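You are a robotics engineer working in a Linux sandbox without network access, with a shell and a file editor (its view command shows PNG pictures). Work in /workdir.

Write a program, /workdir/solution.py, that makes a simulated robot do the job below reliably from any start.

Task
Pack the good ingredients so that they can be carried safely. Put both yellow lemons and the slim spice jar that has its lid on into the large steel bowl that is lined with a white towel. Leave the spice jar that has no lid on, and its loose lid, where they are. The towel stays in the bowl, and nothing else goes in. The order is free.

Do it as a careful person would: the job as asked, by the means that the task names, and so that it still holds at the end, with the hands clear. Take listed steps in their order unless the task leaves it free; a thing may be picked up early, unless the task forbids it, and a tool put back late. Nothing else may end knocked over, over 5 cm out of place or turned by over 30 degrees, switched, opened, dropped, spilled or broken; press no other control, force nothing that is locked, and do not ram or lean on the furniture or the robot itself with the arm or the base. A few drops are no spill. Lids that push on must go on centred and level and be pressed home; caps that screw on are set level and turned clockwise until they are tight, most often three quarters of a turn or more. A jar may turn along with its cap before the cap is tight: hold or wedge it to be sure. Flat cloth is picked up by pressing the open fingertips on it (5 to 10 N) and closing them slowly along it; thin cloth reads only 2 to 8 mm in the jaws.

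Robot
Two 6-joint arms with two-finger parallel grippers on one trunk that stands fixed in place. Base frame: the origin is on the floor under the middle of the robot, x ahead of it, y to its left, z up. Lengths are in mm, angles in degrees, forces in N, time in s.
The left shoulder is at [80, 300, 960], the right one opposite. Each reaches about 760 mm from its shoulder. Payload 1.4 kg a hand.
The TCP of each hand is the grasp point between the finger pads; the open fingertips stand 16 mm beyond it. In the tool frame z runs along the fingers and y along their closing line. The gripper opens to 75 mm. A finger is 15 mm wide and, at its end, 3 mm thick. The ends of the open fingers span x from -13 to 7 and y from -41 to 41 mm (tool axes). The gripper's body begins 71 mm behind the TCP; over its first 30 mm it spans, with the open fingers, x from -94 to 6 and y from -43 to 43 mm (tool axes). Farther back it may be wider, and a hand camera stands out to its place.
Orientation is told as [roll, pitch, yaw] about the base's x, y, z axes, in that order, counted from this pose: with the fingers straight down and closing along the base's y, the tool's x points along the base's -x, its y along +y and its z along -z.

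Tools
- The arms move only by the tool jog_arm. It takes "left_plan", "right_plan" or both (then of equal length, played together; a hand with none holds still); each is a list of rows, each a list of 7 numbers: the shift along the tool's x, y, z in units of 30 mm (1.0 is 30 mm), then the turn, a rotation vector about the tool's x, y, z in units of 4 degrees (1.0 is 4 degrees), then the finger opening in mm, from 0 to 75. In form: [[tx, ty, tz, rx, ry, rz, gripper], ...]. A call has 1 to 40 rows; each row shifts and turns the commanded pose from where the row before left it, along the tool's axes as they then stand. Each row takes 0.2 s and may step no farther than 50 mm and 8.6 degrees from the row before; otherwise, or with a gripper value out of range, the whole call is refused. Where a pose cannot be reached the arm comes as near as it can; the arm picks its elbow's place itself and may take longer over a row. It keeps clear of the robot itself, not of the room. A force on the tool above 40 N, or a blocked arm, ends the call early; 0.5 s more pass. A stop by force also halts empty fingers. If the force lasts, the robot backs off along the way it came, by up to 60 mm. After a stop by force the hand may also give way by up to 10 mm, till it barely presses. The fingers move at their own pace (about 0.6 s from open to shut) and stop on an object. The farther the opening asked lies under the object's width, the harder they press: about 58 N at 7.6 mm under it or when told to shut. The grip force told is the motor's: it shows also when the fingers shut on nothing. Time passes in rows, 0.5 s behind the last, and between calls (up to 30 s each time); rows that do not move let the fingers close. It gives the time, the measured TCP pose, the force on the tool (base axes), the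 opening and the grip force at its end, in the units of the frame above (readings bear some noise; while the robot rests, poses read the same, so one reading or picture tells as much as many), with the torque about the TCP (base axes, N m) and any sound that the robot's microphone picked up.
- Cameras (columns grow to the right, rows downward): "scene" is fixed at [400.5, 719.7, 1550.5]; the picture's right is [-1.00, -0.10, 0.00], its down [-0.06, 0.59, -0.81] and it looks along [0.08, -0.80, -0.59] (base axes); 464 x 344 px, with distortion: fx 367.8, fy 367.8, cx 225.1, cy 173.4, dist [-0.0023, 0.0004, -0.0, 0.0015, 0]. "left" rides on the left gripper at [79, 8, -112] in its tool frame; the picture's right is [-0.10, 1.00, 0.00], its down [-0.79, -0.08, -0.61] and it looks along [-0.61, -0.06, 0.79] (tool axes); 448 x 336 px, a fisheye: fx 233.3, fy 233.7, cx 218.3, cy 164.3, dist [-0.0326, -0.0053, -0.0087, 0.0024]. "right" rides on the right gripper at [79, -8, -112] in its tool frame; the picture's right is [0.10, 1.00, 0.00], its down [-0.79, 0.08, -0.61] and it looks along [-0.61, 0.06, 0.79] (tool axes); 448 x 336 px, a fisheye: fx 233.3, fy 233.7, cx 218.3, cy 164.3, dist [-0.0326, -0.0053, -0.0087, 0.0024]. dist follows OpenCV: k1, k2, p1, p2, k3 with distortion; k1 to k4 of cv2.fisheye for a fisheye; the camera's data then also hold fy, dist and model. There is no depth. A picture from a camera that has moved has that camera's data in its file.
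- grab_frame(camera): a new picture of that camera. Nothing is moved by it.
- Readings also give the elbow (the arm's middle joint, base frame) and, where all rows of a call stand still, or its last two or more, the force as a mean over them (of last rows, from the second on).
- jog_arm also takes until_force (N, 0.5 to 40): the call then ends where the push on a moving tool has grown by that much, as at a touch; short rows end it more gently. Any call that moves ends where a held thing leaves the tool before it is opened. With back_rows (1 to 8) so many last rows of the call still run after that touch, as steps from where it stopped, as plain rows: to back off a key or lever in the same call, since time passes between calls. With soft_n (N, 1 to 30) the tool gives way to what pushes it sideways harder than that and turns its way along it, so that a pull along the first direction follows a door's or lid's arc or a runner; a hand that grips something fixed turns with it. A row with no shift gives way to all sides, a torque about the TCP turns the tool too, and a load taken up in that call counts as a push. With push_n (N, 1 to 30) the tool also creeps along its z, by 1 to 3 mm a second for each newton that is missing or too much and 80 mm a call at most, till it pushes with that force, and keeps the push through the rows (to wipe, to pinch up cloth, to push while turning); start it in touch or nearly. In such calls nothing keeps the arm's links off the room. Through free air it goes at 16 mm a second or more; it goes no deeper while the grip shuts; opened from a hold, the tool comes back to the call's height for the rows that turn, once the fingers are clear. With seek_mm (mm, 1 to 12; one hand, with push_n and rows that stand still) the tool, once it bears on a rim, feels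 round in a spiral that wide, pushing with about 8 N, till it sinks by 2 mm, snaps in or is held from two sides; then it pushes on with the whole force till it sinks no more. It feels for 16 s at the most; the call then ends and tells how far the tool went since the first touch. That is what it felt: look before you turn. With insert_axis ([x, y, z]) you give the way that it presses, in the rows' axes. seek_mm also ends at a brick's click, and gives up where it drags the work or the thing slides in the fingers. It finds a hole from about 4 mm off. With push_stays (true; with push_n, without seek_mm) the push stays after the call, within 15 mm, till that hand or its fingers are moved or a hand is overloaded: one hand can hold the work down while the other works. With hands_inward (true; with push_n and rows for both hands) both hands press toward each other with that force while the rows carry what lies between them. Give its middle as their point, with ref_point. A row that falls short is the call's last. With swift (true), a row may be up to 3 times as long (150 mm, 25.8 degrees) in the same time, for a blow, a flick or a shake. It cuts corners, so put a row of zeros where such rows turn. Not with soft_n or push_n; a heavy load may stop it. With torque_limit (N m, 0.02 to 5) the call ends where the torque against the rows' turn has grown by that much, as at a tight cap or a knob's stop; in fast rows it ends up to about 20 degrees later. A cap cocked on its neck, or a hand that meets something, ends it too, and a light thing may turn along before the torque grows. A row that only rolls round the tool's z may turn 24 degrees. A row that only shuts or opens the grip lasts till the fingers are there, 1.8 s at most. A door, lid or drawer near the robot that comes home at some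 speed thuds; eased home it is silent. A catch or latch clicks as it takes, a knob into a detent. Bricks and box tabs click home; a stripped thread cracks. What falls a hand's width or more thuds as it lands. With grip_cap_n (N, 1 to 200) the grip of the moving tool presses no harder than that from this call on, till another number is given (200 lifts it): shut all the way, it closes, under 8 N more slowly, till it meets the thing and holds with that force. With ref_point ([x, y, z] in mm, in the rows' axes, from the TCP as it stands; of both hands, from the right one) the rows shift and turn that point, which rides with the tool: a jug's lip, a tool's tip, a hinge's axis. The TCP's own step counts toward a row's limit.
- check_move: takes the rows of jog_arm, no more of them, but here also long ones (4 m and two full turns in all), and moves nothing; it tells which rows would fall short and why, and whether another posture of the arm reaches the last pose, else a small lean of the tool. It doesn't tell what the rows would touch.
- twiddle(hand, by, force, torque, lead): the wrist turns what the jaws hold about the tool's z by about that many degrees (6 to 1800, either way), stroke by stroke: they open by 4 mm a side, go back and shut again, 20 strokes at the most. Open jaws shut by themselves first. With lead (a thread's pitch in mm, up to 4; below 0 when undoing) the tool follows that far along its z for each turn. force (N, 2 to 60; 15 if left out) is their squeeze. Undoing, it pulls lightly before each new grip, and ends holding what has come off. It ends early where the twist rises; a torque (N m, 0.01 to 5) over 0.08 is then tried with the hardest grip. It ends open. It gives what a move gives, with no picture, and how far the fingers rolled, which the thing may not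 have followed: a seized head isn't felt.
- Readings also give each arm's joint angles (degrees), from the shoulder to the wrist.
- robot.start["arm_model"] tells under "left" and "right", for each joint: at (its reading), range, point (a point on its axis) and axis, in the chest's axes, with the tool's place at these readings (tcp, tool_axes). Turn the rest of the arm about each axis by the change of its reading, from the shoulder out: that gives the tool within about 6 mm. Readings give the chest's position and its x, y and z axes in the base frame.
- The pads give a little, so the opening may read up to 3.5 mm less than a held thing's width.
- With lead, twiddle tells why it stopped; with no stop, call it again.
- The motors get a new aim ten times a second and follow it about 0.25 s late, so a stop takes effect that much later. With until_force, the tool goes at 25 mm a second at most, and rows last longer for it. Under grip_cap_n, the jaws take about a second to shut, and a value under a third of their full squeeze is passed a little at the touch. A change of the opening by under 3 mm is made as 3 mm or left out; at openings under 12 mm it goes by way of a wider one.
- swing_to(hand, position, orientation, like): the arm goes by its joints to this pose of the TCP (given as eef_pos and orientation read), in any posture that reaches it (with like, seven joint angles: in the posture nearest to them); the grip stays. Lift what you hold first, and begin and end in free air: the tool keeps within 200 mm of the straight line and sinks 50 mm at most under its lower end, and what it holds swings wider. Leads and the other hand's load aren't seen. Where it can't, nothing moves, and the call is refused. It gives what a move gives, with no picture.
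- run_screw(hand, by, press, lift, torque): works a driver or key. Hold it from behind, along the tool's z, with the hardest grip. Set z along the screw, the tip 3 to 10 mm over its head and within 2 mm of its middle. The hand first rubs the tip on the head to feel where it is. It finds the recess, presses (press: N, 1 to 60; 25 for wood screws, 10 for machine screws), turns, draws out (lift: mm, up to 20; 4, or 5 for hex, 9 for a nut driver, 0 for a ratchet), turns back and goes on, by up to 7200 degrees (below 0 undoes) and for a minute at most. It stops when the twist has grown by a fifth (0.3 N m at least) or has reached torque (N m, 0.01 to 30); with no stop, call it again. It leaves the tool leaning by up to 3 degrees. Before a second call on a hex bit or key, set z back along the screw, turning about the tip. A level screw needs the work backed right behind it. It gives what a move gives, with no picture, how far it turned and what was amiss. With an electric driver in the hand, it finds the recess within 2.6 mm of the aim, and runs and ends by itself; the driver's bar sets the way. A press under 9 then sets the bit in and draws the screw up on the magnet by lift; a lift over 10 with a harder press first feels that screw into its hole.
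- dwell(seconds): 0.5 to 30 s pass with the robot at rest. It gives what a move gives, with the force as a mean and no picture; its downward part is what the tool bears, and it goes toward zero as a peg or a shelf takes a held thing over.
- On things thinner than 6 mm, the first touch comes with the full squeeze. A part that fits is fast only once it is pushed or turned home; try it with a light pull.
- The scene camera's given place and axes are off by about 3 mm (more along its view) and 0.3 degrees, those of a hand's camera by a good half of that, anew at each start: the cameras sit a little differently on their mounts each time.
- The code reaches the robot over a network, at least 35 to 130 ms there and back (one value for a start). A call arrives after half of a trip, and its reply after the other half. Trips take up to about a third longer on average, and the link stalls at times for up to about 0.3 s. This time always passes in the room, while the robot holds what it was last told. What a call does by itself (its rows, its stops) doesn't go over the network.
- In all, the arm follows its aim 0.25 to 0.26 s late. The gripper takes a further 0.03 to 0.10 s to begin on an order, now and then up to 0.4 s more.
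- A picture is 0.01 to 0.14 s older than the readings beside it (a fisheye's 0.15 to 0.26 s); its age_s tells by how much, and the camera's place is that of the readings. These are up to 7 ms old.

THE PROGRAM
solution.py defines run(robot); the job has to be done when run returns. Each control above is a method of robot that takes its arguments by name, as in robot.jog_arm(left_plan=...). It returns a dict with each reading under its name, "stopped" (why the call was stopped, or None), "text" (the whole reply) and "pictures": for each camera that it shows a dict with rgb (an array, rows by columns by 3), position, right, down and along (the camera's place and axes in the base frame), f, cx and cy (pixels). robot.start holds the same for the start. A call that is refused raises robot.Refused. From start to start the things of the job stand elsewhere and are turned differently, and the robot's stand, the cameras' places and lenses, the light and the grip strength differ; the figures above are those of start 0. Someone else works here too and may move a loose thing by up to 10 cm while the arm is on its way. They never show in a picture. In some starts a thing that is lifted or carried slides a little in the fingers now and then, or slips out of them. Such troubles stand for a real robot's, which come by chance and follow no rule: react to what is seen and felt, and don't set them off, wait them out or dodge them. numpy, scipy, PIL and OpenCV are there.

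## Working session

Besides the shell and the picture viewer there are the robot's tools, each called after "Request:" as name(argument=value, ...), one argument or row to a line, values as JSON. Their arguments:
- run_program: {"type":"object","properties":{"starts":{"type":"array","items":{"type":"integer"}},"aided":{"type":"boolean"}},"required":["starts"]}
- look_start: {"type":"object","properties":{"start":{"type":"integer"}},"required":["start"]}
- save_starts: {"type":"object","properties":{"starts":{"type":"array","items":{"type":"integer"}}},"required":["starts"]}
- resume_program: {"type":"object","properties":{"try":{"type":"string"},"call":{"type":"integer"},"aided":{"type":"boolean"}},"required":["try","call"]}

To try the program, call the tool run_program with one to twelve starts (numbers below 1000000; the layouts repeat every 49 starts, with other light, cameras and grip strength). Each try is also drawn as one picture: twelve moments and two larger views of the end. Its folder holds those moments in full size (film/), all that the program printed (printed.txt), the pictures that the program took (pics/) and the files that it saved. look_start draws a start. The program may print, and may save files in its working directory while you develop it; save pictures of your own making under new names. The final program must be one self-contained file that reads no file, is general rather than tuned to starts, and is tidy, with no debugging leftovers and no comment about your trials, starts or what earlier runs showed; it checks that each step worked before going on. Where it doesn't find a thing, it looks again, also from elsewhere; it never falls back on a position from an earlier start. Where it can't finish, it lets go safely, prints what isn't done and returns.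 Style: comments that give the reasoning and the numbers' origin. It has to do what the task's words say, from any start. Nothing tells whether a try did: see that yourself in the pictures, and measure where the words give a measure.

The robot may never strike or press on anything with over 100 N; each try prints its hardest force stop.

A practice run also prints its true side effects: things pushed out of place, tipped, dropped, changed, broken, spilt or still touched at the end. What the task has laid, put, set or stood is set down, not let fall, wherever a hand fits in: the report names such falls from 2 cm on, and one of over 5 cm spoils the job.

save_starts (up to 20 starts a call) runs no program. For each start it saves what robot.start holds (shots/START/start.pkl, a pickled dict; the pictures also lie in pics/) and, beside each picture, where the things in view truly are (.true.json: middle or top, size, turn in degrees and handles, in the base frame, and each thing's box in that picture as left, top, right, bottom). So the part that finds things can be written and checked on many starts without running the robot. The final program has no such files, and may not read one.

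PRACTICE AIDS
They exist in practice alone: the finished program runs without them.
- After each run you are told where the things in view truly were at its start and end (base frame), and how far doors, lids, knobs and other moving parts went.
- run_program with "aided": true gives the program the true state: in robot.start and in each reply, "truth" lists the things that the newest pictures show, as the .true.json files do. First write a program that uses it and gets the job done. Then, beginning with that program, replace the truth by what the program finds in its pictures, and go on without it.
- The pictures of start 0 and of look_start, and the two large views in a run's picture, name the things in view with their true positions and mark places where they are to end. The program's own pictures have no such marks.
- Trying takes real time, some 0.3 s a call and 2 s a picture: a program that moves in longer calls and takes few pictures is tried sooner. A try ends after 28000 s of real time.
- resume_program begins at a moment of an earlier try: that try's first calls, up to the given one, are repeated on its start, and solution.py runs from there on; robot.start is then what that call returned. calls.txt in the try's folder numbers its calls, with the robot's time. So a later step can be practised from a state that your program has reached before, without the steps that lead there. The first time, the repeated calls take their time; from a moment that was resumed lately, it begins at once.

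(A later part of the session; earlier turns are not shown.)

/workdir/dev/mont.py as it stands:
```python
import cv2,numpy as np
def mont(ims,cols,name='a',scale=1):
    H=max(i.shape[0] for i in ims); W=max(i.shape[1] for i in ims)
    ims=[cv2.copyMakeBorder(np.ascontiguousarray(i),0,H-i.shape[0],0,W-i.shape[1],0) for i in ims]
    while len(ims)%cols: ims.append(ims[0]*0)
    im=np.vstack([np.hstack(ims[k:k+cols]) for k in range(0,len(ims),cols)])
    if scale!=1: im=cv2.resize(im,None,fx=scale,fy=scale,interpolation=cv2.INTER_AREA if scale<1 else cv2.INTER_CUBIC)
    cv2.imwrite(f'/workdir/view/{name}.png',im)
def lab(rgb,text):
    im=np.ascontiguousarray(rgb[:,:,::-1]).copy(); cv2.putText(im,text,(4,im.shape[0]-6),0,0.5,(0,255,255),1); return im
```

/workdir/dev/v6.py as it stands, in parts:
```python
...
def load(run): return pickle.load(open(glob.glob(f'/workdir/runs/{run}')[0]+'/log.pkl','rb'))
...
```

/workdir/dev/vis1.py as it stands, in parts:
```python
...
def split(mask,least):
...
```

```bash
cd /workdir; sed -n '331,$p' src/p4.py; cat src/dbg.py
```

```text
                if across(self.bowl, before) < 12:
                    blocked.append(release.load.centre + 30 * UP)
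            if not steady:
                continue
            height = as_read(fit, release.tcp, release.axes).tcp[2]
            arm.lower(height, height - release.leeway)
            short = arm.pose.tcp[2] - height
            load = release.load.moved(short * UP)
            if short > 12 and load.centre[2] > -48 and attempt < 5:
                # It bears on something, from which it would roll down. Is there a lower place?
                blocked.append(load.centre)
                other = plan_release(arm.side, arm.load, opening, fit, self.packed, blocked)
                note("short", short, load.centre, DBG_PLAN)  #DBG
                if other and other.load.centre[2] < load.centre[2] - 10:
                    arm.rise()
                    continue
            if load.centre[2] > -5:
                raise Setback(f"the {load.kind} did not get below the rim")
            self.bowl = fit.bowl
            self.packed.append(load)
            self.let_go(arm, opening)
            return True
        return False

    def let_go(self, arm, opening):
        """Opens and slides the fingers out backward, so that the lower one lifts nothing."""
        arm.load = None
        snap(arm.side, "down")  #DBG
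        arm.fingers(opening)
        snap(arm.side, "open")  #DBG
        tcp, axes = arm.pose
        # On the turn from down to up, the shoulder's friction swallows the first 15 mm.
        arm.move([Pose(tcp + 15 * UP - WITHDRAW * axes[:, 2], axes)], step=8)
        note("withdrawn", arm.pose.tcp - tcp)  #DBG
        arm.rise()

    def put_back(self, arm):
        """Sets the load down where it came from."""
        arm.travel(Pose(arm.source.tcp + 50 * UP, arm.source.axes), 6)
        arm.lower(arm.source.tcp[2] + 30, arm.source.tcp[2] - 5)
        self.let_go(arm, OPEN)

    def inspect(self, arm, roll_sign):
        """Looks into the bowl and notes what lies where."""
        pose = plan_lookout(arm.side, self.bowl, roll_sign)
        if pose is None:
            return
        arm.grip = OPEN
        arm.travel(pose, 15)
        fit = fit_rim(self.look(arm.side), arm.pose.tcp, self.bowl)
        if fit is None:
            raise Setback("the bowl is no longer where it was seen")
        lemons, lids = find_in_bowl(fit.view, fit.bowl)
        self.seen = Counter(lemon=len(lemons), jar=len(lids)) & WANTED
        self.confirmed |= self.seen
        hidden = [t for t in self.packed if t.kind == "lemon"]
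        for lemon in lemons[:len(hidden)]:
            hidden.remove(min(hidden, key=lambda t: across(t.centre, lemon.centre)))
        jars = [t for t in self.packed if t.kind == "jar"][-1:]
        if lids:
            # A jar keeps the heading that it was laid down with; one that fell in points outward.
            axis = unit((jars[0].axis if jars else lids[0]) * [1, 1, 0])
            jars = [Thing("jar", lids[0] - LID_PLACE * axis - 5 * UP, axis)]
        self.packed = lemons + hidden + jars
        note("inspect", fit.bowl, len(lemons), len(lids), *[(t.kind, t.centre + [0, 0, 1000], t.axis) for t in self.packed])  #DBG

    def recover(self):
        """After a setback: frees a hand that has lost its load, and brings both up."""
        for arm in self.arms.values():
            if arm.load is not None:
                arm.read(self.robot.dwell(seconds=1.0))  # jaws that have lost it are still closing
                if not arm.holds():
                    opening, arm.load = HELD_WIDTH[arm.load.kind][1], None
                    arm.fingers(opening)  # shut, they might pinch the towel
            arm.rise()

    def missing(self):
        return WANTED - self.confirmed

    def pack(self, arm):
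        if self.place(arm):
            roll = joints_for(arm.side, *arm.pose)[0][5]
            self.inspect(arm, -SIGN[arm.side] * np.sign(roll))
        else:
            self.failures.append(arm.source.tcp)
            self.put_back(arm)

    def next_step(self):
        """Packs one thing or searches for it; tells whether there is more to do."""
        self.recover()
        for arm in self.arms.values():
            if arm.load is not None:
                self.pack(arm)
                return True
        if self.searches == len(VIEWPOINTS):
            return False
        self.go_home()
        self.searches += 1
        self.survey(self.searches - 1)
        choice = self.choose()
        if choice:
            self.searches = 0
            self.pick(*choice)
            self.pack(choice[0])
        elif self.missing():
            # What isn't on the counter may have fallen into the bowl, or lie behind something there.
            self.inspect(self.arms[("left", "right")[self.searches % 2]], (-1) ** (self.searches // 2))
        return bool(choice or self.missing())

    def work(self):
        for _ in range(ROUNDS):
            try:
                if not self.next_step():
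                    return
            except (Setback, self.robot.Refused) as trouble:
                print(f"Setback: {trouble}")

    def finish(self):
        """Leaves the hands empty and clear, and says how the job stands."""
        try:
            self.recover()
            for arm in self.arms.values():
                if arm.load is not None:
                    self.put_back(arm)
            self.go_home()
        except (Setback, self.robot.Refused) as trouble:
            print(f"The hands may not be clear: {trouble}")
        missing = ", ".join(f"{count} {kind}" for kind, count in self.missing().items())
        print(f"Not done. Not seen in the bowl: {missing}." if missing
              else "Done: both lemons and the closed jar were seen in the bowl.")


def run(robot):
    job = Job(robot)
    job.work()
    job.finish()


# ---- development only
import pickle, sys, traceback
np.set_printoptions(precision=1, suppress=True, linewidth=250)
_LOG, _NOTES, _R = [], [], []
def _fmt(a):
    if isinstance(a, (tuple, list)): return '(' + ' '.join(_fmt(x) for x in a) + ')'
    if isinstance(a, (float, np.floating)): return f'{a:.2f}' if abs(a) < 2 else f'{a:.1f}'
    return str(a)
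def note(*a): _NOTES.append(f'{_R[0].clock:6.1f} #{_R[0].n} ' + ' '.join(_fmt(x) for x in a))
def snap(cam, tag):
    if _R[0].aided: _R[0].grab_frame(camera=cam, tag=tag)
class _Spy:
    def __init__(s, robot):
        s.robot, s.start, s.Refused, s.clock, s.n = robot, robot.start, robot.Refused, 0, 0
        s.last = robot.start; s.aided = 'truth' in robot.start
    def __getattr__(s, name):
        def call(**kw):
            tag = kw.pop('tag', None); s.n += 1
            try: r = getattr(s.robot, name)(**kw)
            except s.Refused as e: note('REFUSED', name, e); raise
            s.clock = r.get('clock', s.clock)
            if name == 'grab_frame':
                f = sys._getframe(2); cam = kw['camera']
                _LOG.append(dict(n=s.n, tag=tag or f.f_code.co_name, cam=cam, pic=r['pictures'][cam], truth=r.get('truth'), read={k: v for k, v in s.last.items() if k not in ('pictures', 'truth', 'text', 'arm_model')}))
                if r.get('truth'): note('  T', cam, tag or '', *[f"{t['name'][:4]}{[round(v) for v in t['centre']]}".replace(' ', '') for t in r['truth'] if 'centre' in t])
            else:
                s.last = r
                if r.get('stopped'): note('STOP', r['stopped'], '|', r['text'][-300:].replace('\n', ' / '))
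                elif any(w in r['text'] for w in ('sound', 'thud', 'short', 'reach')): note('TEXT', [l for l in r['text'].split('\n') if any(w in l for w in ('sound', 'thud', 'short', 'reach'))])
            return r
        return call
_run = run
def run(robot):
    spy = _Spy(robot); _R[:] = [spy]
    try: _run(spy)
    except Exception: traceback.print_exc(file=sys.stdout)
    finally:
        print(f'calls {spy.n} clock {spy.clock:.0f} pics {len(_LOG)}')
        open('notes.txt', 'w').write('\n'.join(_NOTES) + '\n'); pickle.dump(_LOG, open('log.pkl', 'wb'))
```

```bash
cd /workdir; ls runs | tr '\n' ' '; echo; for r in 009_start4 010_start11 011_start21 012_start31 012_start33; do echo "== $r"; cut -c1-260 runs/$r/notes.txt | awk '/closed/{c++} c==1{print; n++} n>9{exit}'; done
```

```text
002_start1 004_start0 005_start1 006_start0 006_start14 006_start18 006_start22 006_start8 006_start9 007_start0 007_start8 008_start16 008_start2 008_start22 008_start8 009_start1 009_start10 009_start11 009_start12 009_start3 009_start4 009_start5 009_start6 009_start7 009_start9 010_start10 010_start11 010_start13 010_start14 010_start15 010_start17 010_start18 010_start19 010_start2 010_start20 010_start4 010_start9 011_start2 011_start21 011_start23 011_start24 011_start25 011_start26 011_start27 011_start28 011_start29 011_start30 012_start24 012_start31 012_start32 012_start33 012_start34 012_start35 012_start36 012_start37 012_start38 012_start39 
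== 009_start4
  27.8 #20 closed 41.3
  30.2 #21 STOP stopped in row 7 (left hand): the held thing left the tool; the commanded pose is now the measured one | ght_elbow: [34.9, -297.0, 1219.9] / left joints allow a turn about the tool's z of: [120.0, -120.0] / chest position: [-0.0, -0.0, 960.1] /
  34.8 #24 reach left 0 [ 497.1  290.6 1078. ] [-0.4  0.1 -2.5] 0.20
  37.3 #25 reach left 0 [ 330.  320. 1125.] [ 2.3 -0.3 -0.7] 0.36
  37.3 #26   T scene  oreg[499,284,925] lemo[652,306,903] lemo[563,-303,903] lid[499,284,969]
  37.3 #27   T left  oreg[499,284,925] lemo[652,306,903] lemo[563,-303,903] lid[499,284,969]
  37.3 #28   T right  oreg[499,284,925] lemo[652,306,903] lemo[563,-303,903] lid[499,284,969]
  37.3 #28 survey 0 [ 631.1    2.6 1000. ] 0.98 (jar [497.3 288.9 924. ] [0. 0. 1.] 44) (lemon [653.4 307.4 904.8] [-0.2  1.   0. ] 22) (lemon [ 564.6 -300.   905. ] [0.3 1.  0. ] 26)
  43.4 #29 reach right 0 [ 541.2 -352.6 1085.3] [-0.6  0.9 -0.5] 0.44
  47.7 #32 TEXT (right hand out of reach, approached as far as the arm can: row 2 (row 2: joint 4 at its end (1 is at the shoulder); short by 6.0 mm and 2.0 degrees))
== 010_start11
  27.1 #17 closed 41.3
  30.1 #18 STOP stopped in row 10 (left hand): the held thing left the tool; the commanded pose is now the measured one | ht_elbow: [34.9, -298.1, 1220.0] / left joints allow a turn about the tool's z of: [120.0, -120.0] / chest position: [-0.1, -0.3, 960.0] /
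  35.4 #21 reach left 0 [ 330.  320. 1125.] [ 2.3 -1.  -1.4] 0.14
  35.4 #22   T scene  oreg[524,267,897] lemo[571,310,903] lemo[454,-270,903] lid[567,255,897] stee[580,50,937] whit[576,49,919] lid[700,-230,884]
  35.4 #23   T left  oreg[524,267,897] lemo[571,310,903] lemo[454,-270,903] lid[567,255,897] stee[580,50,937] whit[576,49,919] lid[700,-230,884]
  35.4 #24   T right  oreg[524,267,897] lemo[571,310,903] lemo[454,-270,903] lid[567,255,897] stee[580,50,937] whit[576,49,919] lid[700,-230,884]
  35.4 #24 bowl [ 583.3   44.9 1000. ] (0.46 0.94)
  35.4 #24 survey 0 (jar [522.8 260.3 895.7] [ 1.  -0.3 -0. ] 40) (lemon [571.  302.2 904.9] [-1.   0.1  0. ] 19) (lemon [ 462.1 -272.4  904.5] [-0.3  1.   0. ] 19) (loose lid [ 704.4 -231.   884.6] [0. 0. 1.] 23)
  44.3 #25 reach right 0 [ 453.1 -250.2 1086.1] [0.7 0.4 3.1] 0.48
  46.5 #26 reach right 0 [ 453.1 -250.2  989.3] [ 0.6 -1.4  5. ] 0.75
== 011_start21
  26.5 #16 closed 42.0
  29.4 #17 reach left 0 [ 473.4  314.4 1114.6] [-1.5  1.3 -5.4] 1.01
  29.4 #18   T left  oreg[469,314,1089] lemo[568,152,903] lemo[486,-253,903] lid[470,315,1133] stee[580,-50,937] whit[576,-51,919] lid[700,-330,884] cumi[720,-250,925]
  29.4 #18 in hand 41.3 [ 2.2  0.  -2.2] ((0.00 -3.0 -10.0 1.85))
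  29.4 #18 release (18 -31 -44 42 -100 940 940 920 936 -56)
  31.8 #19 STOP stopped in row 5 (left hand): the held thing left the tool; the commanded pose is now the measured one |  [36.9, -296.9, 1220.0] / left joints allow a turn about the tool's z of: [150.0, -90.0] / chest position: [-0.1, 0.2, 960.1] / chest axes:
  37.0 #22 reach left 0 [ 330.  320. 1125.] [ 3.3 -0.4  0. ] 0.14
  37.0 #23   T scene  oreg[480,199,897] lemo[568,152,903] lemo[486,-253,903] lid[454,163,897] stee[580,-50,937] whit[576,-51,919] lid[700,-330,884] cumi[720,-250,925]
  37.0 #24   T left  oreg[480,199,897] lemo[568,152,903] lemo[486,-253,903] lid[454,163,897] stee[580,-50,937] whit[576,-51,919] lid[700,-330,884] cumi[720,-250,925]
  37.0 #25   T right  oreg[480,199,897] lemo[568,152,903] lemo[486,-253,903] lid[454,163,897] stee[580,-50,937] whit[576,-51,919] lid[700,-330,884] cumi[720,-250,925]
== 012_start31
  25.4 #15 closed 41.3
  28.2 #16 STOP stopped in row 9 (left hand): the held thing left the tool; the commanded pose is now the measured one | ight_elbow: [36.0, -296.9, 1220.1] / left joints allow a turn about the tool's z of: [120.0, -120.0] / chest position: [-0.0, 0.0, 960.1] /
  32.7 #19 reach left 0 [ 580.2  338.5 1080.3] [-1.8  0.3  2.1] 0.50
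  35.4 #20 reach left 0 [ 330.  320. 1125.] [5.5 0.4 1.6] 0.54
  35.4 #21   T scene  oreg[576,339,925] lemo[584,205,903] lemo[505,-352,903] lid[576,339,969] stee[580,0,937] lid[700,-280,884]
  35.4 #22   T left  oreg[576,339,925] lemo[584,205,903] lemo[505,-352,903] lid[576,339,969] stee[580,0,937] lid[700,-280,884]
  35.4 #23   T right  oreg[576,339,925] lemo[584,205,903] lemo[505,-352,903] lid[576,339,969] stee[580,0,937] lid[700,-280,884]
  35.4 #23 bowl [ 584.    -1.8 1000. ] (0.34 0.94)
  35.4 #23 survey 0 (jar [578.2 336.6 923.5] [0. 0. 1.] 44) (lemon [586.6 202.  904.5] [0.4 0.9 0. ] 20) (loose lid [ 700.2 -281.7  883.6] [0. 0. 1.] 23) (lemon [ 507.9 -351.9  904.2] [0.3 1.  0. ] 24)
  44.0 #24 reach left 0 [ 553.9  191.6 1090. ] [-6.1 -1.3  0.1] 0.68
== 012_start33
  30.6 #15 closed 42.2
  32.9 #16 STOP stopped in row 8 (left hand): the held thing left the tool; the commanded pose is now the measured one | ght_elbow: [37.0, -297.9, 1221.0] / left joints allow a turn about the tool's z of: [120.0, -120.0] / chest position: [-0.1, -0.0, 960.0] /
  37.2 #19 reach left 0 [ 501.2  345.8 1080.8] [-0.8 -0.6 -0.5] 0.22
  39.5 #20 reach left 0 [ 330.  320. 1125.] [ 3.2 -0.1 -2.2] 0.81
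  39.5 #21   T scene  oreg[495,346,925] lemo[557,250,903] lemo[457,-207,903] lid[495,346,969] lid[700,-280,884]
  39.5 #22   T left  oreg[495,346,925] lemo[557,250,903] lemo[457,-207,903] lid[495,346,969] lid[700,-280,884]
  39.5 #23   T right  oreg[495,346,925] lemo[557,250,903] lemo[457,-207,903] lid[495,346,969] lid[700,-280,884]
  39.5 #23 bowl [ 581.1    3.1 1000. ] (0.16 0.95)
  39.5 #23 survey 0 (jar [496.2 344.6 925.2] [0. 0. 1.] 44) (loose lid [ 697.1 -278.1  883.8] [0. 0. 1.] 19) (lemon [557.  249.5 904.1] [1. 0. 0.] 20) (lemon [ 437.6 -207.2  906.3] [-0.1  1.   0. ] 41) (open jar [ 705.7 -180.1  907. ] [0. 0. 1.] 52)
  49.7 #24 reach right 0 [ 440.6 -228.7 1088.1] [-2.  -2.2  2.2] 0.53
```

```bash
cd /workdir; cat dev/st.py; cat dev/v6.py; ls runs/012_start31 runs/012_start31/film; sed -n 1,60p runs/012_start31/calls.txt | cut -c1-200
```

```text
# short statistics per run: true heights at release and at rest, replans
import sys,glob,re,pickle,numpy as np
H=[]
for g in sys.argv[1:]:
  for r in sorted(glob.glob('/workdir/runs/'+g),key=lambda r:(r.split('_')[0],int(r.split('start')[1]))):
    N=open(r+'/notes.txt').read().split('\n'); L=pickle.load(open(r+'/log.pkl','rb')); s=''
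    cnt=lambda w:sum((' '+w+' ') in l and '  T ' not in l for l in N)
    for i,e in enumerate(L):
        if e['tag']=='down' and e['truth']:
            tcp=np.array(e['read'][e['cam']+'_eef_pos']); th=lambda e:[t for t in e['truth'] or [] if t['name'] in('lemon','oregano jar')]
            t=min(th(e),key=lambda t:np.linalg.norm(t['centre']-tcp)); c=np.array(t['centre'])
            later=[x for x in L[i+1:] if x['tag']=='inspect'][:1] or L[i+1:i+2]
            old=[np.array(u['centre']) for u in th(e) if u is not t]
            us=[u for u in th(later[0]) if u['name']==t['name']]
            u=max(us,key=lambda u:min([np.linalg.norm(u['centre']-o) for o in old]+[200])-0.2*np.linalg.norm(u['centre']-c))
            s+=f" {t['name'][0]}{e['cam'][0].upper()} {c[2]:.0f}-{c[2]-u['centre'][2]:.0f}"; H.append((c[2],c[2]-u['centre'][2],t['name']=='lemon'))
    b=[l for l in N if ' bowl ' in l and '  T ' not in l][:1]
    print(r.split('/')[-1].ljust(14),b and ' '.join(re.findall(r'[-\d.]+',b[0].split('bowl')[1])[:2]).ljust(12),s.ljust(36),'plans',cnt('release'),'short',cnt('short'),'aims',cnt('aim'),'None',sum('aim None' in l for l in N),'sights',cnt('sight'),'reach?',sum('out of reach' in l for l in N))
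H=np.array(H)
for k,n in((1,'lemon'),(0,'jar')):
    h=H[H[:,2]==k]; print(n,'height',np.percentile(h[:,0],[50,90,100]).round(),'drop',np.percentile(h[:,1],[50,90,100]).round())
import pickle,sys,glob
from mont import *
for f in ('p1','p2','p3'): exec(open(f'/workdir/src/{f}.py').read())
def load(run): return pickle.load(open(glob.glob(f'/workdir/runs/{run}')[0]+'/log.pkl','rb'))
def woods(L):
    W={}
    for e in L:
        if e['cam'] not in W: W[e['cam']]=View(e['pic'],e['cam']!='scene').wood
    return W
if __name__=='__main__':
    ims=[]; mode=sys.argv[1]
    for a in sys.argv[2:]:
        if '_start' in a: L=load(a); W=woods(L); run=a; continue
        for e in L:
            if str(e.get('n'))==a or e['tag']==a:
                ims.append(lab(e['pic']['rgb'],f"{run[-7:]} {e.get('n')} {e['tag']}"))
                if mode!='rgb':
                    v=View(e['pic'],e['cam']!='scene',W[e['cam']]); m=np.dstack([v.woodness*160]*3).astype(np.uint8); m[v.yellow]=(255,255,0); m[v.green]=(0,255,0); ims.append(lab(m,''))
    mont(ims[:20],4)

def true_bowl(L,e=None):
    i=len(L) if e is None else [k for k,x in enumerate(L) if x is e][0]
    for x in L[i::-1]+L[i:]:
        for t in x['truth'] or []:
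            if t['name']=='steel mixing bowl' and 'centre' in t: return np.array([t['centre'][0],t['centre'][1],1000.])
            if t['name']=='steel bowl' and 'top' in t: return np.array([t['top'][0],t['top'][1],1000.])
runs/012_start31:
calls.txt
film
film.png
log.pkl
notes.txt
pics
printed.txt
solution.py

runs/012_start31/film:
00_0s.png
01_16s.png
02_35s.png
03_50s.png
04_71s.png
05_88s.png
06_108s.png
07_129s.png
08_156s.png
09_179s.png
10_217s.png
11_241s.png
1 3.0 s jog_arm
2 6.0 s jog_arm
3 7.3 s jog_arm
4 8.5 s jog_arm
5 8.8 s grab_frame
6 9.2 s grab_frame
7 9.6 s grab_frame
8 16.3 s jog_arm
9 18.6 s jog_arm
10 18.9 s grab_frame
11 20.7 s jog_arm
12 21.6 s jog_arm
13 21.9 s grab_frame
14 23.8 s jog_arm
15 25.4 s jog_arm
16 28.2 s jog_arm
17 29.8 s dwell
18 31.3 s jog_arm
19 32.7 s jog_arm
20 35.4 s jog_arm
21 35.7 s grab_frame
22 36.0 s grab_frame
23 36.4 s grab_frame
24 44.0 s jog_arm
25 46.2 s jog_arm
26 46.6 s grab_frame
27 49.7 s jog_arm
28 50.8 s jog_arm
29 51.1 s grab_frame
30 53.8 s jog_arm
31 54.8 s jog_arm
32 55.1 s grab_frame
33 57.7 s jog_arm
34 59.3 s jog_arm
35 62.4 s jog_arm
36 63.6 s jog_arm
37 63.9 s grab_frame
38 70.6 s jog_arm
39 70.9 s grab_frame
40 71.9 s jog_arm
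41 72.7 s jog_arm
42 73.0 s grab_frame
43 74.3 s jog_arm
44 75.2 s jog_arm
45 76.0 s jog_arm
46 76.8 s jog_arm
47 77.7 s jog_arm
48 78.5 s jog_arm
49 79.3 s jog_arm
50 80.1 s jog_arm
51 80.9 s jog_arm
52 81.9 s jog_arm
53 82.7 s jog_arm
54 83.5 s jog_arm
55 84.3 s jog_arm
56 85.2 s jog_arm
57 86.0 s jog_arm
58 86.8 s jog_arm
59 87.9 s jog_arm
60 89.0 s jog_arm
```

```bash
cd /workdir; cat dev/c6.py; ls shots | tr '\n' ' '; ls shots/3 shots/3/pics; cat runs/012_start31/printed.txt | cut -c1-300
```

```text
# things on the counter that changed place between pictures
from v6 import *
for g in sys.argv[1:]:
  for r in sorted(glob.glob('/workdir/runs/'+g)):
    if not glob.glob(r+'/log.pkl'): continue
    L=pickle.load(open(r+'/log.pkl','rb')); known=[]
    for e in L:
        b=true_bowl(L,e) if e.get('n') and L[0]['truth'] else None
        if b is None: break
        for t in e['truth'] or []:
            if 'centre' not in t or t['name'] in('lid','white dish towel'): continue
            c=np.array(t['centre']); key=(t['name'],t['name']=='lemon' and c[1]>b[1])
            if t['name'] in('lemon','oregano jar') and (c[2]>935 or across(c,b)<110): continue
            old=[k for k in known if k[0]==key]
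            if old and np.linalg.norm(old[0][1]-c)>7: print(r[-12:],e['n'],e['tag'],t['name'],old[0][1].round(),'->',c.round()); old[0][1]=c
            if not old: known.append([key,c])
0 1 10 11 12 13 14 15 16 17 18 19 2 20 21 22 23 24 25 26 27 28 29 3 30 31 32 33 34 35 36 37 38 39 4 5 6 7 8 9 shots/3:
pics
start.pkl

shots/3/pics:
000_left.json
000_left.png
000_left.true.json
000_right.json
000_right.png
000_right.true.json
000_scene.json
000_scene.png
000_scene.true.json
Setback: the left arm was stopped: stopped in row 9 (left hand): the held thing left the tool; the commanded pose is now the measured one
Done: both lemons and the closed jar were seen in the bowl.
calls 184 clock 240 pics 43
```

```bash
cd /workdir/dev; cat > d1.py <<'E'
# first logged truth against the start's saved truth
from v6 import *
import json,os
for r in sorted(glob.glob('/workdir/runs/0*')):
    if not glob.glob(r+'/log.pkl'): continue
    k=int(r.split('start')[1])
    if not os.path.exists(f'/workdir/shots/{k}'): continue
    L=pickle.load(open(r+'/log.pkl','rb'))
    if not L or not L[0].get('truth'): continue
    T=json.load(open(f'/workdir/shots/{k}/pics/000_scene.true.json'))
    T=T if isinstance(T,list) else T.get('things',T)
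    for t in L[0]['truth']:
        if 'centre' not in t: continue
        d=[np.linalg.norm(np.array(t['centre'])-u['centre']) for u in T if u['name']==t['name'] and 'centre' in u]
        if d and min(d)>6: print(r[-12:],t['name'],t['centre'],round(min(d)))
E
python3 d1.py; python3 c6.py '00[6-9]_*' '01*' 2>&1 | tail -30
```

```text
s/007_start8 76 down steel mixing bowl [530.   0. 937.] -> [516. -14. 943.]
s/007_start8 78 open steel mixing bowl [516. -14. 943.] -> [519.  -2. 937.]
/008_start16 51 down steel mixing bowl [630. -50. 937.] -> [637. -50. 938.]
s/009_start4 26 survey oregano jar [492. 296. 925.] -> [499. 284. 925.]
/010_start11 22 survey oregano jar [456. 279. 925.] -> [524. 267. 897.]
/011_start21 23 survey oregano jar [473. 312. 925.] -> [480. 199. 897.]Traceback (most recent call last):
  File "/workdir/dev/d1.py", line 9, in <module>
    if not L or not L[0].get('truth'): continue
                    ^^^^^^^^
AttributeError: 'tuple' object has no attribute 'get'
```

```bash
cd /workdir/dev; sed -i "s/runs\/0\*/runs\/0*/; s/if not L or not L\[0\].get/if not L or not isinstance(L[0],dict) or not L[0].get/" d1.py; python3 d1.py; echo done; python3 c6.py '012*'
```

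```text
done
```

Request:
run_program(
  starts=[98,101,103,106,112,117,120,125,129,134],
  aided=false,
)

```text
start 98: the program ran to its end; ended at 229 s after 178 calls; force stops 0; side effects: none; picture: runs/013_start98/film.png
truly, at the start (base frame, mm): oregano jar middle [510.0, 147.0, 925.0], turned 143.0 degrees; steel bowl top [580.0, -50.0, 879.0], turned -90.0 degrees; lemon middle [599.0, 295.0, 903.0]; lemon middle [452.0, -379.0, 903.0]; lid middle [510.0, 147.0, 969.0], turned 143.0 degrees; white dish towel middle [576.0, -51.0, 919.0], its own corners [[532.0, -8.0, 892.0], [547.0, -103.0, 890.0], [638.0, -80.0, 919.0], [625.0, 28.0, 956.0]], 20% lying open; steel mixing bowl middle [580.0, -50.0, 937.0], turned -90.0 degrees; lid middle [700.0, -330.0, 884.0], turned -90.0 degrees; cumin jar middle [720.0, -250.0, 925.0], turned -90.0 degrees
truly, at the end (base frame, mm): oregano jar middle [578.0, -79.0, 921.0], turned -29.0 degrees; lemon middle [627.0, -8.0, 929.0]; lemon middle [544.0, -17.0, 938.0]; lid middle [558.0, -118.0, 927.0], turned -29.0 degrees; steel mixing bowl middle [580.0, -50.0, 937.0], turned -90.0 degrees; white dish towel middle [571.0, -50.0, 901.0], its own corners [[536.0, -17.0, 883.0], [546.0, -99.0, 887.0], [643.0, -87.0, 909.0], [591.0, 18.0, 936.0]], 21% lying open; lid middle [700.0, -330.0, 884.0], turned -90.0 degrees
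Setback: the left arm was stopped: stopped in row 12 (left hand): the held thing left the tool; the commanded pose is now the measured one
Done: both lemons and the closed jar were seen in the bowl.
calls 178 clock 228 pics 37

start 101: the program ran to its end; ended at 200 s after 159 calls; force stops 0; side effects: none; picture: runs/013_start101/film.png
truly, at the start (base frame, mm): oregano jar middle [598.0, 195.0, 925.0], turned 115.0 degrees; lemon middle [599.0, 270.0, 903.0]; lemon middle [517.0, -336.0, 903.0]; white dish towel middle [526.0, -51.0, 919.0], its own corners [[482.0, -8.0, 892.0], [497.0, -103.0, 890.0], [588.0, -80.0, 919.0], [575.0, 28.0, 956.0]], 20% lying open; steel mixing bowl middle [530.0, -50.0, 937.0], turned -90.0 degrees; lid middle [598.0, 195.0, 969.0], turned 115.0 degrees; lid middle [650.0, -330.0, 884.0], turned -90.0 degrees; cumin jar middle [670.0, -250.0, 925.0], turned -90.0 degrees
truly, at the end (base frame, mm): oregano jar middle [537.0, -62.0, 914.0], turned -174.0 degrees; lemon middle [482.0, -85.0, 933.0]; lemon middle [496.0, -9.0, 942.0]; steel mixing bowl middle [530.0, -50.0, 937.0], turned -90.0 degrees; lid middle [650.0, -330.0, 884.0], turned -90.0 degrees; cumin jar middle [670.0, -250.0, 925.0], turned -90.0 degrees; white dish towel middle [531.0, -44.0, 903.0], its own corners [[492.0, -13.0, 888.0], [511.0, -96.0, 882.0], [599.0, -71.0, 920.0], [541.0, 39.0, 930.0]], 21% lying open; lid middle [544.0, -19.0, 923.0], turned -174.0 degrees
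truly, parts that move: induction plate minus key slides from 0 (shut) to 2 (open) mm: -0 at the start, -0 to -0 on the way, -0 at the end; induction plate power key slides from 0 (shut) to 2 (open) mm: -0 at the start, -0 to -0 on the way, -0 at the end; induction plate plus key slides from 0 (shut) to 2 (open) mm: -0 at the start, -0 to -0 on the way, -0 at the end
Done: both lemons and the closed jar were seen in the bowl.
calls 159 clock 199 pics 32

start 103: the program ran to its end; ended at 199 s after 154 calls; force stops 0; side effects: none; picture: runs/013_start103/film.png
truly, at the start (base frame, mm): oregano jar middle [457.0, 303.0, 925.0], turned 35.0 degrees; steel bowl top [530.0, 50.0, 879.0], turned -90.0 degrees; lemon middle [613.0, 245.0, 903.0]; lemon middle [392.0, -214.0, 903.0]; lid middle [457.0, 303.0, 969.0], turned 35.0 degrees; lid middle [650.0, -230.0, 884.0], turned -90.0 degrees; white dish towel middle [526.0, 49.0, 919.0], its own corners [[482.0, 92.0, 892.0], [497.0, -3.0, 890.0], [588.0, 20.0, 919.0], [575.0, 128.0, 956.0]], 20% lying open; steel mixing bowl middle [530.0, 50.0, 937.0], turned -90.0 degrees; cumin jar middle [670.0, -150.0, 925.0], turned -90.0 degrees
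truly, at the end (base frame, mm): oregano jar middle [555.0, 40.0, 920.0], turned -56.0 degrees; lemon middle [467.0, 23.0, 943.0]; lemon middle [508.0, 78.0, 932.0]; steel mixing bowl middle [530.0, 50.0, 937.0], turned -90.0 degrees; white dish towel middle [526.0, 49.0, 901.0], its own corners [[489.0, 89.0, 884.0], [499.0, -2.0, 888.0], [594.0, 15.0, 911.0], [538.0, 135.0, 928.0]], 22% lying open; lid middle [650.0, -230.0, 884.0], turned -90.0 degrees; lid middle [517.0, 17.0, 919.0], turned -56.0 degrees; cumin jar middle [670.0, -150.0, 925.0], turned -90.0 degrees
Done: both lemons and the closed jar were seen in the bowl.
calls 154 clock 198 pics 32

start 106: the program ran to its end; ended at 207 s after 155 calls; force stops 0; side effects: none; picture: runs/013_start106/film.png
truly, at the start (base frame, mm): oregano jar middle [387.0, 272.0, 925.0], turned -26.0 degrees; lemon middle [549.0, 336.0, 903.0]; lemon middle [574.0, -242.0, 903.0]; lid middle [387.0, 272.0, 969.0], turned -26.0 degrees; white dish towel middle [526.0, -1.0, 919.0], its own corners [[482.0, 42.0, 892.0], [497.0, -53.0, 890.0], [588.0, -30.0, 919.0], [575.0, 78.0, 956.0]], 20% lying open; steel mixing bowl middle [530.0, 0.0, 937.0], turned -90.0 degrees; lid middle [650.0, -280.0, 884.0], turned -90.0 degrees; cumin jar middle [670.0, -200.0, 925.0], turned -90.0 degrees
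truly, at the end (base frame, mm): oregano jar middle [550.0, -14.0, 919.0], turned 125.0 degrees; lemon middle [568.0, 49.0, 929.0]; lemon middle [485.0, 20.0, 933.0]; lid middle [509.0, -30.0, 924.0], turned 125.0 degrees; lid middle [650.0, -280.0, 884.0], turned -90.0 degrees; cumin jar middle [670.0, -200.0, 925.0], turned -90.0 degrees; steel mixing bowl middle [530.0, 0.0, 937.0], turned -90.0 degrees; white dish towel middle [524.0, -4.0, 901.0], its own corners [[495.0, 33.0, 882.0], [498.0, -53.0, 889.0], [593.0, -40.0, 906.0], [533.0, 74.0, 933.0]], 20% lying open
Done: both lemons and the closed jar were seen in the bowl.
calls 155 clock 206 pics 32

start 112: the program ran to its end; ended at 201 s after 169 calls; force stops 0; side effects: none; picture: runs/013_start112/film.png
truly, at the start (base frame, mm): oregano jar middle [494.0, 159.0, 925.0], turned -100.0 degrees; lemon middle [691.0, 188.0, 903.0]; lemon middle [585.0, -328.0, 903.0]; lid middle [494.0, 159.0, 969.0], turned -100.0 degrees; white dish towel middle [626.0, -51.0, 919.0], its own corners [[582.0, -8.0, 892.0], [597.0, -103.0, 890.0], [688.0, -80.0, 919.0], [675.0, 28.0, 956.0]], 20% lying open; steel mixing bowl middle [630.0, -50.0, 937.0], turned -90.0 degrees; lid middle [750.0, -330.0, 884.0], turned -90.0 degrees; cumin jar middle [770.0, -250.0, 925.0], turned -90.0 degrees
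truly, at the end (base frame, mm): oregano jar middle [666.0, -79.0, 914.0], turned 144.0 degrees; lemon middle [711.0, -51.0, 942.0]; lemon middle [656.0, 1.0, 929.0]; lid middle [647.0, -117.0, 927.0], turned 144.0 degrees; white dish towel middle [609.0, -42.0, 909.0], its own corners [[585.0, -12.0, 894.0], [590.0, -97.0, 893.0], [667.0, -82.0, 884.0], [645.0, 41.0, 922.0]], 19% lying open
Done: both lemons and the closed jar were seen in the bowl.
calls 169 clock 200 pics 35

start 117: the program ran to its end; ended at 206 s after 160 calls; force stops 0; side effects: none; picture: runs/013_start117/film.png
truly, at the start (base frame, mm): oregano jar middle [449.0, 339.0, 925.0], turned -87.0 degrees; steel bowl top [580.0, 0.0, 879.0], turned -90.0 degrees; lemon middle [576.0, 355.0, 903.0]; lemon middle [486.0, -302.0, 903.0]; lid middle [449.0, 339.0, 969.0], turned -87.0 degrees; lid middle [700.0, -280.0, 884.0], turned -90.0 degrees; white dish towel middle [576.0, -1.0, 919.0], its own corners [[532.0, 42.0, 892.0], [547.0, -53.0, 890.0], [638.0, -30.0, 919.0], [625.0, 78.0, 956.0]], 20% lying open; steel mixing bowl middle [580.0, 0.0, 937.0], turned -90.0 degrees; cumin jar middle [720.0, -200.0, 925.0], turned -90.0 degrees
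truly, at the end (base frame, mm): oregano jar middle [590.0, -5.0, 914.0], turned -44.0 degrees; lemon middle [534.0, -54.0, 943.0]; lemon middle [551.0, 41.0, 934.0]; lid middle [700.0, -280.0, 884.0], turned -90.0 degrees
Done: both lemons and the closed jar were seen in the bowl.
calls 160 clock 206 pics 32

start 120: the program ran to its end; ended at 192 s after 152 calls; force stops 0; side effects: none; picture: runs/013_start120/film.png
truly, at the start (base frame, mm): oregano jar middle [485.0, 210.0, 925.0], turned 117.0 degrees; steel bowl top [580.0, -100.0, 879.0], turned -90.0 degrees; lemon middle [634.0, 265.0, 903.0]; lemon middle [505.0, -373.0, 903.0]; lid middle [485.0, 210.0, 969.0], turned 117.0 degrees; white dish towel middle [576.0, -101.0, 919.0], its own corners [[532.0, -58.0, 892.0], [547.0, -153.0, 890.0], [638.0, -130.0, 919.0], [625.0, -22.0, 956.0]], 20% lying open; steel mixing bowl middle [580.0, -100.0, 937.0], turned -90.0 degrees; lid middle [700.0, -380.0, 884.0], turned -90.0 degrees; cumin jar middle [720.0, -300.0, 925.0], turned -90.0 degrees
truly, at the end (base frame, mm): oregano jar middle [571.0, -118.0, 917.0], turned 167.0 degrees; lemon middle [636.0, -70.0, 929.0]; lemon middle [574.0, -34.0, 933.0]; steel mixing bowl middle [580.0, -100.0, 937.0], turned -90.0 degrees; white dish towel middle [570.0, -99.0, 903.0], its own corners [[531.0, -65.0, 889.0], [547.0, -151.0, 888.0], [640.0, -133.0, 915.0], [591.0, -18.0, 910.0]], 21% lying open; lid middle [575.0, -73.0, 921.0], turned 167.0 degrees; cumin jar middle [720.0, -300.0, 925.0], turned -90.0 degrees; lid middle [700.0, -380.0, 884.0], turned -90.0 degrees
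Done: both lemons and the closed jar were seen in the bowl.
calls 152 clock 191 pics 32

start 125: the program ran to its end; ended at 206 s after 163 calls; force stops 0; side effects: none; picture: runs/013_start125/film.png
truly, at the start (base frame, mm): oregano jar middle [437.0, 297.0, 925.0], turned -67.0 degrees; lemon middle [538.0, 290.0, 903.0]; lemon middle [575.0, -271.0, 903.0]; lid middle [437.0, 297.0, 969.0], turned -67.0 degrees; white dish towel middle [526.0, -1.0, 919.0], its own corners [[482.0, 42.0, 892.0], [497.0, -53.0, 890.0], [588.0, -30.0, 919.0], [575.0, 78.0, 956.0]], 20% lying open; lid middle [650.0, -280.0, 884.0], turned -90.0 degrees; steel mixing bowl middle [530.0, 0.0, 937.0], turned -90.0 degrees; cumin jar middle [670.0, -200.0, 925.0], turned -90.0 degrees
truly, at the end (base frame, mm): oregano jar middle [529.0, -16.0, 917.0], turned -9.0 degrees; lemon middle [471.0, -20.0, 934.0]; lemon middle [588.0, -15.0, 929.0]; lid middle [650.0, -280.0, 884.0], turned -90.0 degrees; cumin jar middle [670.0, -200.0, 925.0], turned -90.0 degrees; lid middle [534.0, 28.0, 926.0], turned -9.0 degrees; steel mixing bowl middle [530.0, 0.0, 937.0], turned -90.0 degrees; white dish towel middle [525.0, 3.0, 902.0], its own corners [[482.0, 41.0, 893.0], [497.0, -46.0, 883.0], [589.0, -29.0, 893.0], [535.0, 85.0, 931.0]], 21% lying open
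Done: both lemons and the closed jar were seen in the bowl.
calls 163 clock 205 pics 33

start 129: the program ran to its end; ended at 212 s after 163 calls; force stops 0; side effects: none; picture: runs/013_start129/film.png
truly, at the start (base frame, mm): oregano jar middle [576.0, 337.0, 925.0], turned -10.0 degrees; lemon middle [584.0, 205.0, 903.0]; lemon middle [505.0, -352.0, 903.0]; lid middle [576.0, 337.0, 969.0], turned -10.0 degrees; lid middle [700.0, -280.0, 884.0], turned -90.0 degrees; white dish towel middle [576.0, -1.0, 919.0], its own corners [[532.0, 42.0, 892.0], [547.0, -53.0, 890.0], [638.0, -30.0, 919.0], [625.0, 78.0, 956.0]], 20% lying open; steel mixing bowl middle [580.0, 0.0, 937.0], turned -90.0 degrees; cumin jar middle [720.0, -200.0, 925.0], turned -90.0 degrees
truly, at the end (base frame, mm): oregano jar middle [603.0, -7.0, 920.0], turned -24.0 degrees; lemon middle [574.0, -61.0, 936.0]; lemon middle [583.0, 56.0, 928.0]; lid middle [700.0, -280.0, 884.0], turned -90.0 degrees
Done: both lemons and the closed jar were seen in the bowl.
calls 163 clock 211 pics 35

start 134: the program ran to its end; ended at 198 s after 164 calls; force stops 0; side effects: none; picture: runs/013_start134/film.png
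truly, at the start (base frame, mm): oregano jar middle [513.0, 195.0, 925.0], turned 148.0 degrees; steel bowl top [580.0, -50.0, 879.0], turned -90.0 degrees; lemon middle [610.0, 312.0, 903.0]; lemon middle [576.0, -324.0, 903.0]; lid middle [513.0, 195.0, 969.0], turned 148.0 degrees; white dish towel middle [576.0, -51.0, 919.0], its own corners [[532.0, -8.0, 892.0], [547.0, -103.0, 890.0], [638.0, -80.0, 919.0], [625.0, 28.0, 956.0]], 20% lying open; steel mixing bowl middle [580.0, -50.0, 937.0], turned -90.0 degrees; lid middle [700.0, -330.0, 884.0], turned -90.0 degrees; cumin jar middle [720.0, -250.0, 925.0], turned -90.0 degrees
truly, at the end (base frame, mm): oregano jar middle [575.0, -70.0, 917.0], turned 179.0 degrees; lemon middle [626.0, -31.0, 927.0]; lemon middle [571.0, 17.0, 934.0]; steel mixing bowl middle [580.0, -50.0, 937.0], turned -90.0 degrees; white dish towel middle [571.0, -47.0, 902.0], its own corners [[533.0, -17.0, 889.0], [547.0, -101.0, 888.0], [641.0, -80.0, 914.0], [579.0, 29.0, 906.0]], 21% lying open
Done: both lemons and the closed jar were seen in the bowl.
calls 164 clock 197 pics 32
```

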